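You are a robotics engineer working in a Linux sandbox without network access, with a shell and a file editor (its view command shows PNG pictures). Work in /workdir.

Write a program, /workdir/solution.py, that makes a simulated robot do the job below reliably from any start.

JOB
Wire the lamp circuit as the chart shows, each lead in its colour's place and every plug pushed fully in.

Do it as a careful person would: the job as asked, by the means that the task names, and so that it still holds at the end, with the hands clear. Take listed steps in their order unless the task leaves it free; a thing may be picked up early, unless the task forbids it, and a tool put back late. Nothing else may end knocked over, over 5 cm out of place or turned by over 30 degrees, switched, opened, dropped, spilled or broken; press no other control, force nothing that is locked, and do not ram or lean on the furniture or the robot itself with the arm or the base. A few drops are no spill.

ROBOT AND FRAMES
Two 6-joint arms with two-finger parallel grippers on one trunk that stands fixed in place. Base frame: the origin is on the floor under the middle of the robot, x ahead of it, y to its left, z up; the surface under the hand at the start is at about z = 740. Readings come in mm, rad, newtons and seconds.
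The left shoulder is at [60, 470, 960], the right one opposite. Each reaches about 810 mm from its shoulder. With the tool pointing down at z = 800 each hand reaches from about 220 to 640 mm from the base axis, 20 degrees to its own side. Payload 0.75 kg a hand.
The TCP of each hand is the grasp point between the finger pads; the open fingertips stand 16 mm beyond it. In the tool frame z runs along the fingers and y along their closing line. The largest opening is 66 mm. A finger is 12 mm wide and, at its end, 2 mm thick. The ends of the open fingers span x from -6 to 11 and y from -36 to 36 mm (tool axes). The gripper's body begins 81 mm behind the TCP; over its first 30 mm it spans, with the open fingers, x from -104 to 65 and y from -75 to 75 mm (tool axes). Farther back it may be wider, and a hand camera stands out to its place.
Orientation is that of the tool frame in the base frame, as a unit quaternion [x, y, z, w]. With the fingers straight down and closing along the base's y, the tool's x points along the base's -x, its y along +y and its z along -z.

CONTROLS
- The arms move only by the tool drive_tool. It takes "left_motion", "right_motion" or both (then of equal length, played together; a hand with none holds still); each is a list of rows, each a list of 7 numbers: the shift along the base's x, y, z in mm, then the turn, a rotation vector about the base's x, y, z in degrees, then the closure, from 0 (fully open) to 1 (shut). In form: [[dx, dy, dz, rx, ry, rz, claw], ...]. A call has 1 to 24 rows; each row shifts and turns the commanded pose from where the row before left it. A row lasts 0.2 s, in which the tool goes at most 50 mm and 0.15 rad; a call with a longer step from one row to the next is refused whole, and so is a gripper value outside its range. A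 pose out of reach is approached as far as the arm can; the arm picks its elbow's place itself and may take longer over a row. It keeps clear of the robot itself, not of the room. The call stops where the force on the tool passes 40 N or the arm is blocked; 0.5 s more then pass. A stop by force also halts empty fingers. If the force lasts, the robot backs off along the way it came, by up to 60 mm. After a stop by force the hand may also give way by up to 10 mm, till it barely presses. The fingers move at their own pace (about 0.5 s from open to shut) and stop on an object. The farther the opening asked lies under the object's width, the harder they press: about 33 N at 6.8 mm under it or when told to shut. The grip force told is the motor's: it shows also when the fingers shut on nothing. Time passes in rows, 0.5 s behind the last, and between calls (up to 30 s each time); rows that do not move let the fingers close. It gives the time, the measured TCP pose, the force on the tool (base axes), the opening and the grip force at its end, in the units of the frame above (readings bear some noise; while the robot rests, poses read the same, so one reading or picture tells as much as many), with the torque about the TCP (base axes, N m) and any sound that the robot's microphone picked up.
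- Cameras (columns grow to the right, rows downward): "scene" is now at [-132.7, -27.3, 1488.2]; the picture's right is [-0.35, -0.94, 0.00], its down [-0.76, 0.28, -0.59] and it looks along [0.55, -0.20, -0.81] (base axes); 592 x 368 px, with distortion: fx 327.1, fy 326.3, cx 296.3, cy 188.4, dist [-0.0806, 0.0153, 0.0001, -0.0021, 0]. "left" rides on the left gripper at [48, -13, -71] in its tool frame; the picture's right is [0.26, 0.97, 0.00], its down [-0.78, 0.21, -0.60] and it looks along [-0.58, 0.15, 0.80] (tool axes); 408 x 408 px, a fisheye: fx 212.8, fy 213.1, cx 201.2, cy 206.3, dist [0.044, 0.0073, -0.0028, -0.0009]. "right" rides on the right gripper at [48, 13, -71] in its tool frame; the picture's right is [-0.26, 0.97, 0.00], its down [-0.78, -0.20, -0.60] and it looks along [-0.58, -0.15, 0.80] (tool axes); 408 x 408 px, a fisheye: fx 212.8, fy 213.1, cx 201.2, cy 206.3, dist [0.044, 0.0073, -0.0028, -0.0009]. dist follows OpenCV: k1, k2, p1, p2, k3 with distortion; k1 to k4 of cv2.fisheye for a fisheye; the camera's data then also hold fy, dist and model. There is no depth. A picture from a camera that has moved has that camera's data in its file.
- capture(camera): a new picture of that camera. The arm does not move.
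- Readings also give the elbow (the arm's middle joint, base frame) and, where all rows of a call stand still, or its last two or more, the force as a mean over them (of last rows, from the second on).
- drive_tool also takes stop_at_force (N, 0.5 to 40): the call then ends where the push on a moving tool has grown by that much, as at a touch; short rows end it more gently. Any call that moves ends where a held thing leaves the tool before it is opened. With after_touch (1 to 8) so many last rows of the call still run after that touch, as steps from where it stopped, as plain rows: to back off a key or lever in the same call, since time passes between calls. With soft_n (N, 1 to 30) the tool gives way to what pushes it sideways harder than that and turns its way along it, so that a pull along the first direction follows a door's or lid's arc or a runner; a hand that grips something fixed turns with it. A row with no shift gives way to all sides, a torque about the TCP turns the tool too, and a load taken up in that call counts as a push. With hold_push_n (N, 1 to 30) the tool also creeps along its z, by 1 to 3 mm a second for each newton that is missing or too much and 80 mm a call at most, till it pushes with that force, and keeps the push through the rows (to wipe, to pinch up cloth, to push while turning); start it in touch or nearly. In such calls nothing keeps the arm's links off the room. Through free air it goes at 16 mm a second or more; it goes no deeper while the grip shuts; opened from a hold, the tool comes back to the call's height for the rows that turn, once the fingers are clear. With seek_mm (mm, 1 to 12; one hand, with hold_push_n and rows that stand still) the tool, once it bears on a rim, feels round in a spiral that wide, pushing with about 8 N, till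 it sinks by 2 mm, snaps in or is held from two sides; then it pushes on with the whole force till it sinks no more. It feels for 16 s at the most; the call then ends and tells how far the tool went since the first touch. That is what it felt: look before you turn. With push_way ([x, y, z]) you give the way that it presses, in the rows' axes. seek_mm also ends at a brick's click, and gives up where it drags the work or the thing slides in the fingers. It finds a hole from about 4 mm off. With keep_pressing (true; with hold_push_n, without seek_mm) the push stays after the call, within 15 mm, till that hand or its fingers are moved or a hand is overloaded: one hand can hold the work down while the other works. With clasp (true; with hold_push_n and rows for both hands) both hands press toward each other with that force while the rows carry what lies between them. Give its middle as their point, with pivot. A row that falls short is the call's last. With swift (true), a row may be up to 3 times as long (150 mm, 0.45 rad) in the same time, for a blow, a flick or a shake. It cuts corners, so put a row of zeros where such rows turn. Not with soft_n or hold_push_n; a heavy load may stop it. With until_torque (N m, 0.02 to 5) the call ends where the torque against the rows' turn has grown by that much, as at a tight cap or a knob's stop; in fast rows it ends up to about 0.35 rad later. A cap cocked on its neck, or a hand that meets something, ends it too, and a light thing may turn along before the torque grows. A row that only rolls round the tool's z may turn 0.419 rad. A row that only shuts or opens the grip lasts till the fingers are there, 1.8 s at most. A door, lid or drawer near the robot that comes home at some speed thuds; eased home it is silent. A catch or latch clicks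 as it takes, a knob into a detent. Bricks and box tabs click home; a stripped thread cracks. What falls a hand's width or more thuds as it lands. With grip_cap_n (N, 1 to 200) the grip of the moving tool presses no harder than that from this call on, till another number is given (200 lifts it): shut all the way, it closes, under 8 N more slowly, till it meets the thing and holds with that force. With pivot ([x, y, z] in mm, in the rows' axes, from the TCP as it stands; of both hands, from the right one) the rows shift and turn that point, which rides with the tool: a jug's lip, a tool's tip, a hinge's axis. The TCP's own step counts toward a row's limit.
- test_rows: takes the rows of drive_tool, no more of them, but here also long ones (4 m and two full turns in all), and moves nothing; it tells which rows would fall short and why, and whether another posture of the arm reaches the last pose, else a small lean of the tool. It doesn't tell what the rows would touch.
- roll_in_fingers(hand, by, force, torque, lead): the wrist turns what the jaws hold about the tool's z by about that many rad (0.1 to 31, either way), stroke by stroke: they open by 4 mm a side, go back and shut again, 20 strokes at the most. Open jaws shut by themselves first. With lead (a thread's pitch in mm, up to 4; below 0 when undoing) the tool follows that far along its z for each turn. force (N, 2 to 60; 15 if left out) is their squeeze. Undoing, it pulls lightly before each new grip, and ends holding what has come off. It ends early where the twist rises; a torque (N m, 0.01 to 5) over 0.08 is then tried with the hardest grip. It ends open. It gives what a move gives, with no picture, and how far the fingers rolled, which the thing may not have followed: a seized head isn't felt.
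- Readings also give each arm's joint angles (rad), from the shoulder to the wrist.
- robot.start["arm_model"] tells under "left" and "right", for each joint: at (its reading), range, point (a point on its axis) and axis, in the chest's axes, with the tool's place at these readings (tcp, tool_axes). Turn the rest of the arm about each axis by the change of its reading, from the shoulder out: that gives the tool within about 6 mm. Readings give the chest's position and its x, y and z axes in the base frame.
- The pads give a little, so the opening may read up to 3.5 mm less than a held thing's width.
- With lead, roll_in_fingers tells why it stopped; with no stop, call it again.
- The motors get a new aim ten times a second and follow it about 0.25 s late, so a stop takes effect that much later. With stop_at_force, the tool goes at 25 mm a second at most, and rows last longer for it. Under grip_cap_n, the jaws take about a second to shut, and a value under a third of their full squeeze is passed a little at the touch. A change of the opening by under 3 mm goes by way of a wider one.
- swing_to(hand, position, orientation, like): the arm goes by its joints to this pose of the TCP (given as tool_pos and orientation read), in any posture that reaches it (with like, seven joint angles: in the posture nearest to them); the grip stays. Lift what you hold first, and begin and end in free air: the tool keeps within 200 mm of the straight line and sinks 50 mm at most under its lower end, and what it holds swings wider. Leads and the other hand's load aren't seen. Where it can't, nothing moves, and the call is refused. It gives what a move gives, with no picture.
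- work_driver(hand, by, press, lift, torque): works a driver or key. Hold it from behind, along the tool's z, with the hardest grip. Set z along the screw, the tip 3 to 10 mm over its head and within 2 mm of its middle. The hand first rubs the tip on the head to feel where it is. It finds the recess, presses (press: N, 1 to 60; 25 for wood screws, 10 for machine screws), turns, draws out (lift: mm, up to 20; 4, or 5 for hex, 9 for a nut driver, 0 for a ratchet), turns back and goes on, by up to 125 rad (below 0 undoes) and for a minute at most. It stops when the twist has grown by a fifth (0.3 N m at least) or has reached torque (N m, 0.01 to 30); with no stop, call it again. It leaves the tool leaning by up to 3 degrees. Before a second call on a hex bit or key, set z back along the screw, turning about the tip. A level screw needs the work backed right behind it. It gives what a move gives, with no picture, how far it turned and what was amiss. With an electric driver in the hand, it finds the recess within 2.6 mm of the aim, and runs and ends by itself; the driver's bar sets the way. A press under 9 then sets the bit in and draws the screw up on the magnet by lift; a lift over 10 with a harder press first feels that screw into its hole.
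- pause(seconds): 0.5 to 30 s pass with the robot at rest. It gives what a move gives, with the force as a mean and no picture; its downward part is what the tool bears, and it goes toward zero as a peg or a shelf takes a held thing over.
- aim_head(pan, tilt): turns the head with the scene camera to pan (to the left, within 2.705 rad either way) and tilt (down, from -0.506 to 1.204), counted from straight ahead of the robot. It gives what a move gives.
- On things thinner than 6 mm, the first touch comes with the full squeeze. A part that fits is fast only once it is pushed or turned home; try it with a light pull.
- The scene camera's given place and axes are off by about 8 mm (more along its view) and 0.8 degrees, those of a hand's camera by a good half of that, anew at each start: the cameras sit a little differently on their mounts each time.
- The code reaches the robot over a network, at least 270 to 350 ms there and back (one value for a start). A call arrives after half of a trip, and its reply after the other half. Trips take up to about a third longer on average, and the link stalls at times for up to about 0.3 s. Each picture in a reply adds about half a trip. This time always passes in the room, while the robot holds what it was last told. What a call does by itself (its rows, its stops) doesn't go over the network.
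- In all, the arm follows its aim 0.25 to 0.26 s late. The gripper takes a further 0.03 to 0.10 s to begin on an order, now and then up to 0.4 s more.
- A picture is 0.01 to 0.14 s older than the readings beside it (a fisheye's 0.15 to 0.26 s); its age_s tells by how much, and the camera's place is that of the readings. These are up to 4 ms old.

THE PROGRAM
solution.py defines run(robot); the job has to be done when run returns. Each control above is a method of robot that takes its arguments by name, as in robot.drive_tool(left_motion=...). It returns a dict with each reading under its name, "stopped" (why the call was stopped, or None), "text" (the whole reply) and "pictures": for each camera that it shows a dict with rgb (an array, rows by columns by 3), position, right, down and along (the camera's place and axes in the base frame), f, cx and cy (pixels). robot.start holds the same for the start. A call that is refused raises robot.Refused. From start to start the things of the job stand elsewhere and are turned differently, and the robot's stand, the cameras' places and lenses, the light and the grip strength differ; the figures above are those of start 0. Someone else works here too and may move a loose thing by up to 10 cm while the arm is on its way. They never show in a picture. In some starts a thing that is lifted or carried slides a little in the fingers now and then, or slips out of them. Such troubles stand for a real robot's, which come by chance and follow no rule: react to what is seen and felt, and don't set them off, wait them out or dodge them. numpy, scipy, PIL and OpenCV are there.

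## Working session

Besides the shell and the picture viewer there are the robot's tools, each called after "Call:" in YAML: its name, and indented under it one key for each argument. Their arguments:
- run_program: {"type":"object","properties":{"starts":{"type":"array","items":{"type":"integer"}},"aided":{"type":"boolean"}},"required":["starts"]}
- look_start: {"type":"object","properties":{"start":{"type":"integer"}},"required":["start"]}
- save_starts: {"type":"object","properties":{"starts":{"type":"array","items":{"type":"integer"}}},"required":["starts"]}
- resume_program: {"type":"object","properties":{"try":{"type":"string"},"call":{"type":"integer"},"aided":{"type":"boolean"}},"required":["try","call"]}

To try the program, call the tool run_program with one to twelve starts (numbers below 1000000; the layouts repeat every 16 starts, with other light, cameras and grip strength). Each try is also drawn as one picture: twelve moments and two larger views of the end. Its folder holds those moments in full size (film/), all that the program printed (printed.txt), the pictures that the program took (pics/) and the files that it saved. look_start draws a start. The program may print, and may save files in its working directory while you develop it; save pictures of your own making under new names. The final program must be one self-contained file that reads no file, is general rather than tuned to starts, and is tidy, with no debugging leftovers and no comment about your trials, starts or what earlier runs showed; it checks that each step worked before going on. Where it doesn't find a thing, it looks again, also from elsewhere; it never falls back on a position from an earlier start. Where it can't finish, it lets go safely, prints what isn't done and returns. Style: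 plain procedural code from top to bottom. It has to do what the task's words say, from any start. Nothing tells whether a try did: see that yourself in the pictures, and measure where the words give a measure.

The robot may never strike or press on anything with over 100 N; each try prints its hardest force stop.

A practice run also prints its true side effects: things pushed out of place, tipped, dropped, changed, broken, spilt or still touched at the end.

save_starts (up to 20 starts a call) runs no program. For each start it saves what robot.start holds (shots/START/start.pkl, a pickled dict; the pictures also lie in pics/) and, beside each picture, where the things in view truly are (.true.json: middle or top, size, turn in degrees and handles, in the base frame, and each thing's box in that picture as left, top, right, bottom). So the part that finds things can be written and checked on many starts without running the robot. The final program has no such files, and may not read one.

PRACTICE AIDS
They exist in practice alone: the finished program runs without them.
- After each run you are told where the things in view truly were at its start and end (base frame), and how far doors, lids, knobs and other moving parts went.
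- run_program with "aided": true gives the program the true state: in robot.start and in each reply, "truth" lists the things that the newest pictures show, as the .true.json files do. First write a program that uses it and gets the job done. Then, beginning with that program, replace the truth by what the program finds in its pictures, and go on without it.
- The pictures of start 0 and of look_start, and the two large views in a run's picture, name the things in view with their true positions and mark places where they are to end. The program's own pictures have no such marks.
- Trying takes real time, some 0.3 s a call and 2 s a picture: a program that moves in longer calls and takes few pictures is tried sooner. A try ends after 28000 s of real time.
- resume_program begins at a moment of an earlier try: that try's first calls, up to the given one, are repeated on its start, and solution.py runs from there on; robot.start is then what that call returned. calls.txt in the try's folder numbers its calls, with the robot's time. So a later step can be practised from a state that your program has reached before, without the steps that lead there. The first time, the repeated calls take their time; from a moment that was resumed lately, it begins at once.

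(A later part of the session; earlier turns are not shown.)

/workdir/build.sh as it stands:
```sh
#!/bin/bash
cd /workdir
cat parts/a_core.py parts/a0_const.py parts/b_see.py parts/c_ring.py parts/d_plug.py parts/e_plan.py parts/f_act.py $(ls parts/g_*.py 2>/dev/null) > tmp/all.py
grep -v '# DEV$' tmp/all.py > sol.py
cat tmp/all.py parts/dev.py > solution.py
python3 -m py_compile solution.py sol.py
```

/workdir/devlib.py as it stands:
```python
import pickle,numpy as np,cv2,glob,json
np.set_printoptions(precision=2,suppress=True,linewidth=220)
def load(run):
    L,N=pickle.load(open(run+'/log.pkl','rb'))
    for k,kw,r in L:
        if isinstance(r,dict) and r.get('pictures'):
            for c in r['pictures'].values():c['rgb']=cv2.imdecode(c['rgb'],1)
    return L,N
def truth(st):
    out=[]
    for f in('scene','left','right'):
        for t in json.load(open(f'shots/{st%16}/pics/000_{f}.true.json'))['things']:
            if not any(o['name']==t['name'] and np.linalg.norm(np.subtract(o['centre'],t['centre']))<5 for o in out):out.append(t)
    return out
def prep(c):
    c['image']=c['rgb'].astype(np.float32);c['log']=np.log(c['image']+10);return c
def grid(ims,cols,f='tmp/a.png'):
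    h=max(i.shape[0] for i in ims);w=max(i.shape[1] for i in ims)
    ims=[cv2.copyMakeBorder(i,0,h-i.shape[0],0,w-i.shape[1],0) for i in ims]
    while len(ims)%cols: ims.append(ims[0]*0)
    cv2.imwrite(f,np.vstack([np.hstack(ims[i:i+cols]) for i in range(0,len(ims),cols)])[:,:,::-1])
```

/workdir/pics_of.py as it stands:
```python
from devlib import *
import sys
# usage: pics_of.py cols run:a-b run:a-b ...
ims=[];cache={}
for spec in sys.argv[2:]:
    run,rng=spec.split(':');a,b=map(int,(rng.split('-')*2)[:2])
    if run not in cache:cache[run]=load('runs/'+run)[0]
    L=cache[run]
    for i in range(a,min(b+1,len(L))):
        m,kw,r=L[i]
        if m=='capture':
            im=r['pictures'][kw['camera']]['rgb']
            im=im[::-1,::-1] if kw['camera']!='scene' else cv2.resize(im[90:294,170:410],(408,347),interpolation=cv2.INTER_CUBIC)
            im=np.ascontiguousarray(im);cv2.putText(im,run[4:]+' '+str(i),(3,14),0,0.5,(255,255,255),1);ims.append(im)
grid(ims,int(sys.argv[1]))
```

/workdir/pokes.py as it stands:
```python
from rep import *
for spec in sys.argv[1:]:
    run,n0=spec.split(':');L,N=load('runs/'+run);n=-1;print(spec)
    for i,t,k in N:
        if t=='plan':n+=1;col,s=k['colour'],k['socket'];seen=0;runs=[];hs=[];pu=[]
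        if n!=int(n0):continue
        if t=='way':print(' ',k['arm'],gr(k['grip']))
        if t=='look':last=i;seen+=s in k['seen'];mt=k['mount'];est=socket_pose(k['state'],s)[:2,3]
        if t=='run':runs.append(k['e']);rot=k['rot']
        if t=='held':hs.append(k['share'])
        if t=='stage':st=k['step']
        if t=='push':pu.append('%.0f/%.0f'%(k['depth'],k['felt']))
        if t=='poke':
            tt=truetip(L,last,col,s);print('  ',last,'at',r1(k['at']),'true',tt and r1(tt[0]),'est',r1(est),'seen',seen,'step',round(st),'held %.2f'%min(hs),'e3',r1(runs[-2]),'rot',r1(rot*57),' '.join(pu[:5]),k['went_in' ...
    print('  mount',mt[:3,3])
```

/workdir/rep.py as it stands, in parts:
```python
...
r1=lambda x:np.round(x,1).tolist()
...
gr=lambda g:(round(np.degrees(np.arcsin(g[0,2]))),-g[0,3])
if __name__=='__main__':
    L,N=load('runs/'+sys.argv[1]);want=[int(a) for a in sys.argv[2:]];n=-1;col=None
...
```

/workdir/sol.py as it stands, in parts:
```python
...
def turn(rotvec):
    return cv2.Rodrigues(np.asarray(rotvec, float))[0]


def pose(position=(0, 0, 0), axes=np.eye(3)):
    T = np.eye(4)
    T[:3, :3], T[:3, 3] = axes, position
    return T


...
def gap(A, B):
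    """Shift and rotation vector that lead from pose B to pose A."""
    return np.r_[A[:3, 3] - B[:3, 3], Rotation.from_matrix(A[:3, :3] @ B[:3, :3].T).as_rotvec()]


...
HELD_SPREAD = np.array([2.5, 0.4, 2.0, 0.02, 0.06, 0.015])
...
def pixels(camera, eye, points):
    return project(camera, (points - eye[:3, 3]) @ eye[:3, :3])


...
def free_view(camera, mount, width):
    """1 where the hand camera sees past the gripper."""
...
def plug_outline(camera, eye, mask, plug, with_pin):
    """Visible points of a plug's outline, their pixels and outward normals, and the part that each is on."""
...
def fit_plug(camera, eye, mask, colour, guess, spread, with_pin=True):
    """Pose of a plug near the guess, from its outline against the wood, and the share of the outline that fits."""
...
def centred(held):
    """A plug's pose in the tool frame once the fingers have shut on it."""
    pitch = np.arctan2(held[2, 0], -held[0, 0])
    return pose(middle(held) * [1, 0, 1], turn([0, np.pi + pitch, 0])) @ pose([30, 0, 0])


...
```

```bash
cd /workdir && python3 rep.py 017_start100 2 | cut -c1-140; python3 rep.py 017_start107 4 | cut -c1-140;  python3 pics_of.py 4 017_start100:118-130 017_start107:222-228; python3 pokes.py 017_start100:7 017_start96:10 | cut -c1-200
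```

```text
== 2 110 blue (2, 1) False [346.0, -69.9, 746.0, 10.0]
 aim right ((20, np.float64(36.0)), None)
  look 112 [(2, 0)] [482.4, -128.4] 
 hover [349.8, -71.2, 743.3, 14.6] [0.0, 0.0, 0.0, 0.0]
 way right (20, np.float64(36.0)) None
 down [-2.9, -1.2, -2.8] [-0.6, 0.5, -4.5] [-2.5, -5.8, 2.0]
 down [-2.0, -0.3, -0.1] [-0.6, 0.4, -4.4] [-3.9, -5.6, 1.6]
  look 115 [(2, 0)] [481.8, -129.1] 
 fit 0.83 [348.6, -72.4, 744.2, 14.7] [0.007000000216066837, 0.0020000000949949026, 0.003000000026077032, 0.0]
 down [-0.6, 1.1, -0.0] [-0.7, 0.6, -4.4] [-2.3, -5.3, 2.5]
 down [0.3, 0.9, 1.5] [-0.5, 0.5, -4.5] [-4.1, -6.7, 3.9]
 down [0.5, 1.2, 1.5] [0.0, 0.0, 0.0] [-4.2, -5.9, 6.8]
  look 119 [(2, 0)] [481.7, -129.2] 
 shut 10.8 [-29.4, 0.0, 23.4]
  look 122 [(2, 1)] [481.5, -129.0] 
 held 0.50 [-0.8, -1.1, -0.4] [-0.5, -4.3, -1.8]
  stage 122 {'askew': 5.05, 'step': 2.0, 'seen': True}
  look 124 [(2, 1)] [481.7, -128.6] 
 held 0.64 [0.6, 0.1, 0.6] [-0.0, -5.5, 0.6]
  stage 124 {'askew': 5.13, 'step': 6.0, 'seen': True}
  lay 126 {'e': [2.76, 1.54, 10.33], 'f': [-1.6, -2.2, 3.1], 'width': 10.7}
  lay 127 {'e': [2.8, 2.48, 1.84], 'f': [1.5, 1.1, 2.8], 'width': 10.7}
  lay 127 {'e': [2.8, 2.48, 1.84], 'f': [1.5, 1.1, 2.8], 'width': 10.7}
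  look 130 [(2, 0)] [481.2, -129.3] 
  result 130 {'result': 'missed'}
 survey 133 [8.6, 1.5, -3.8, 2.3, -0.0, -1.5, 0.0, -2.9]
== 4 214 blue (3, 0) False [323.5, -167.8, 746.0, -20.0]
 aim right ((20, np.float64(36.0)), None)
  look 216 [] [441.1, -124.2] 
 hover [323.1, -169.0, 743.5, -15.8] [0.0, 0.0, 0.0, 0.0]
 way right (20, np.float64(36.0)) None
 down [-2.8, 3.6, 2.1] [0.2, -0.5, -3.4] [0.5, 1.7, 2.4]
 down [-3.2, -0.4, 0.0] [0.2, -0.4, -3.2] [1.1, 1.1, 2.3]
  look 219 [] [441.1, -124.2] 
 fit 0.98 [323.3, -169.1, 743.4, -15.6] [0.0, 0.0, 0.0, 0.0]
 down [-0.7, -1.8, -0.0] [0.2, -0.3, -3.4] [1.2, 1.8, 2.6]
 down [-2.5, -2.6, 1.7] [0.1, -0.2, -3.4] [-5.0, -1.8, 11.3]
  look 222 [] [441.1, -124.2] 
 shut 11.1 [-31.6, 0.0, 24.7]
  look 225 [] [441.1, -124.2] 
  look 228 [(2, 0), (3, 0)] [441.4, -124.3] 
  result 228 {'result': 'missed'}
 survey 231 [-1.0, -1.4, -5.5, -2.1, 1.0, 1.4, 1.4, 2.5]
017_start100:7
  right (20, np.float64(36.0))
   351 at [0.0, 2.6] true None est [482.1, -81.6] seen 2 step 4 held 0.51 e3 [0.6, 1.5, 2.5] rot [0.4, 5.5, 0.5]  False
   368 at [1.3, 0.7] true None est [482.2, -81.6] seen 6 step 2 held 0.49 e3 [-1.8, 1.7, -1.2] rot [-0.5, 1.9, 0.6] 4/2 4/6 4/10 False
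   387 at [1.3, -0.4] true None est [482.3, -81.6] seen 5 step 2 held 0.49 e3 [-0.3, 1.0, -2.9] rot [0.3, 0.9, 0.0] 4/1 4/5 4/10 False
   408 at [0.8, -1.0] true None est [482.2, -81.5] seen 6 step 2 held 0.51 e3 [-0.3, 0.4, -2.5] rot [-0.5, 4.9, 0.8] 3/2 3/5 4/5 4/10 False
   434 at [0.6, 0.1] true None est [482.3, -81.5] seen 9 step 2 held 0.52 e3 [-0.3, 1.0, 0.4] rot [0.7, -2.3, 0.1] 5/1 8/0 11/0 12/2 16/5 True
  mount [ 48.83  10.34 -70.94]
017_start96:10
  right (20, np.float64(36.0))
   445 at [-0.2, -0.2] true None est [436.4, -76.9] seen 3 step 8 held 0.61 e3 [-1.2, 0.2, -0.3] rot [-0.3, 9.6, -0.8] 4/1 4/5 4/10 False
   470 at [1.3, 0.5] true None est [436.0, -76.5] seen 1 step 4 held 0.51 e3 [-0.1, -0.5, 0.4] rot [-0.5, 0.6, 0.9] 5/0 6/3 6/5 6/10 False
   494 at [0.0, 1.5] true None est [435.9, -76.4] seen 1 step 2 held 0.57 e3 [-1.4, 0.3, 0.2] rot [-0.9, -10.1, 1.0] 6/1 10/2 12/8 15/13 18/17 True
  mount [ 51.46   8.96 -67.29]
```

View /workdir/tmp/a.png

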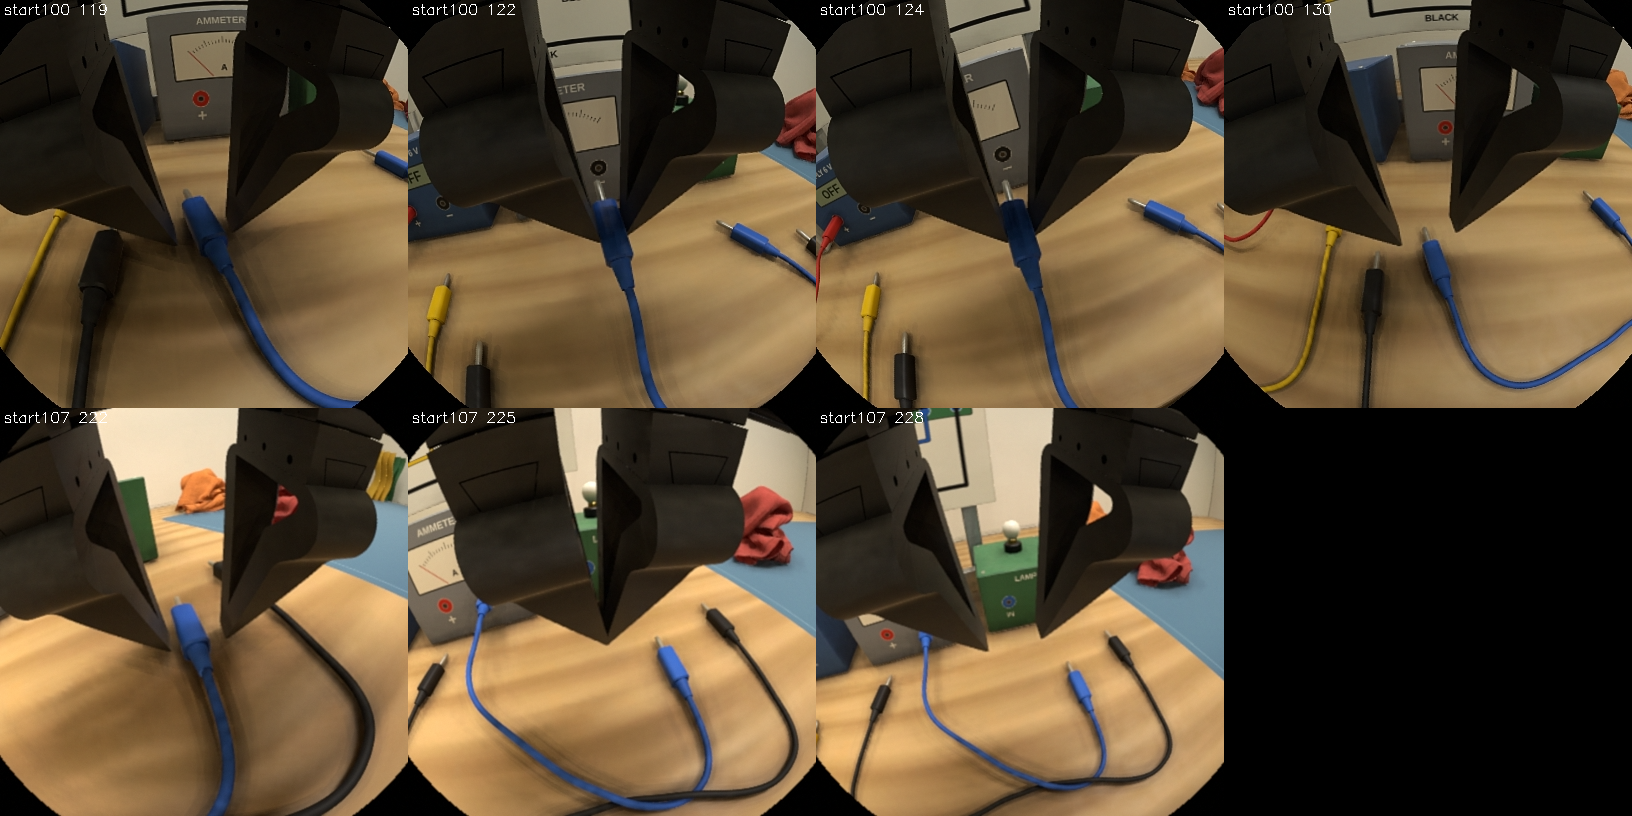

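```bash
cd /workdir && cat held_pics.py; cat > an41.py <<'E'
from rep import *
import glob
ims=[]
for run in sorted(glob.glob('runs/01[67]_*')):
    L,N=load(run);n=0
    for i,t,k in N:
        if t=='shut':h0=k['held'];prev=i-1
        if t=='look':lk=k
        if t=='held':
            n+=1
            d=gap(np.linalg.inv(k['before'])@k['held'],np.eye(4))[3:]*57.3;d0=gap(np.linalg.inv(h0)@k['held'],np.eye(4))[3:]*57.3
            if abs(d[1])>7:print(run[5:],prev,i,k['colour'],'%.2f'%k['share'],r1(d[1]),r1(d0[1]),r1((np.linalg.inv(k['before'])@k['held'])[:3,3]))
            prev=i
E
python3 an41.py
```

```text
from rep import *
ims=[];cache={}
for spec in sys.argv[2:]:
    run,rng=spec.split(':');a,b=map(int,(rng.split('-')*2)[:2])
    if run not in cache:cache[run]=load('runs/'+run)
    L,N=cache[run]
    H={i:k for i,t,k in N if t=='held'}
    for i,t,k in N:
        if t=='look' and a<=i<=b:
            cam=prep(L[i][2]['pictures'][k['arm']])
            im=np.uint8(np.clip(cam['image']*1.8,0,255));im=cv2.resize(im,None,fx=3,fy=3,interpolation=cv2.INTER_CUBIC)
            if i in H:
                pts,uv,nm,parts=plug_outline(cam,k['mount'],free_view(cam,k['mount'],k['width']),H[i]['held'],True)
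                for p in uv[::2]*3+1:cv2.circle(im,(int(p[0]),int(p[1])),1,(0,255,0),-1)
            im=np.ascontiguousarray(im[330:800,470:740][::-1,::-1]);cv2.putText(im,run[9:]+' '+str(i),(3,14),0,0.5,(255,255,255),1);ims.append(im)
grid(ims,int(sys.argv[1]))
016_start10 140 143 blue 0.73 12.3 12.3 [-1.5, -0.8, -5.2]
016_start10 234 237 yellow 0.57 8.3 8.3 [-0.6, 0.9, -5.6]
016_start10 237 239 yellow 0.65 -9.2 -0.8 [1.8, -0.2, 3.2]
016_start12 308 311 black 0.65 12.9 11.4 [-2.5, 0.7, -7.8]
016_start14 407 410 yellow 0.82 15.9 14.8 [-3.2, -0.6, -9.5]
016_start14 410 412 yellow 0.65 -8.4 6.3 [0.6, 0.8, 5.8]
016_start15 592 594 black 0.62 -7.7 -9.9 [0.3, 0.9, 1.8]
016_start5 155 157 blue 0.66 -8.5 -8.0 [0.0, 1.1, 7.0]
016_start8 362 365 yellow 0.59 16.0 16.0 [-3.8, 0.3, -10.8]
016_start8 365 367 yellow 0.57 -14.2 1.7 [4.0, -0.3, 8.4]
017_start100 339 342 yellow 0.62 15.1 15.0 [-4.6, -1.0, -9.1]
017_start100 382 384 yellow 0.67 8.2 2.7 [-0.6, 0.6, -5.2]
017_start100 403 405 yellow 0.66 7.4 3.8 [-0.2, 0.6, -4.9]
017_start104 278 280 yellow 0.75 11.4 8.4 [-2.4, 0.7, -6.9]
017_start104 280 290 yellow 0.72 -13.2 -4.7 [1.8, -0.7, 7.2]
017_start107 84 87 red 0.62 -8.0 -8.0 [-1.3, 0.4, 3.5]
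017_start110 149 152 blue 0.75 8.3 8.3 [1.1, -0.7, -5.6]
017_start110 299 301 yellow 0.62 10.5 12.6 [-2.0, -0.0, -7.7]
017_start110 301 307 yellow 0.65 -15.8 -3.2 [2.8, 0.1, 8.6]
017_start111 333 336 yellow 0.76 22.3 22.3 [3.9, -0.1, -12.2]
017_start111 336 338 yellow 0.52 -30.6 -8.4 [-8.1, -0.5, 14.7]
017_start111 349 351 yellow 0.62 9.8 8.1 [-2.3, -0.7, -6.3]
017_start96 167 169 blue 0.63 7.2 6.7 [-0.8, 0.0, -5.3]
017_start96 424 427 yellow 0.70 16.7 16.7 [-5.4, -0.5, -10.6]
017_start96 427 429 yellow 0.61 -23.0 -6.3 [4.3, 0.5, 12.3]
017_start96 429 431 yellow 0.70 7.8 1.5 [-1.8, -0.4, -3.5]
017_start96 431 433 yellow 0.68 12.0 13.6 [-1.8, -0.5, -8.8]
017_start96 456 458 yellow 0.73 11.9 12.5 [-1.8, -0.8, -8.5]
017_start96 467 478 yellow 0.73 11.8 12.8 [-1.6, -1.2, -8.5]
017_start97 117 134 blue 0.70 9.7 19.4 [-1.5, 0.7, -3.0]
017_start97 164 166 blue 0.54 -13.0 7.4 [3.5, -0.7, 4.2]
017_start97 495 497 yellow 0.56 7.4 8.9 [-0.8, -0.0, -4.2]
```

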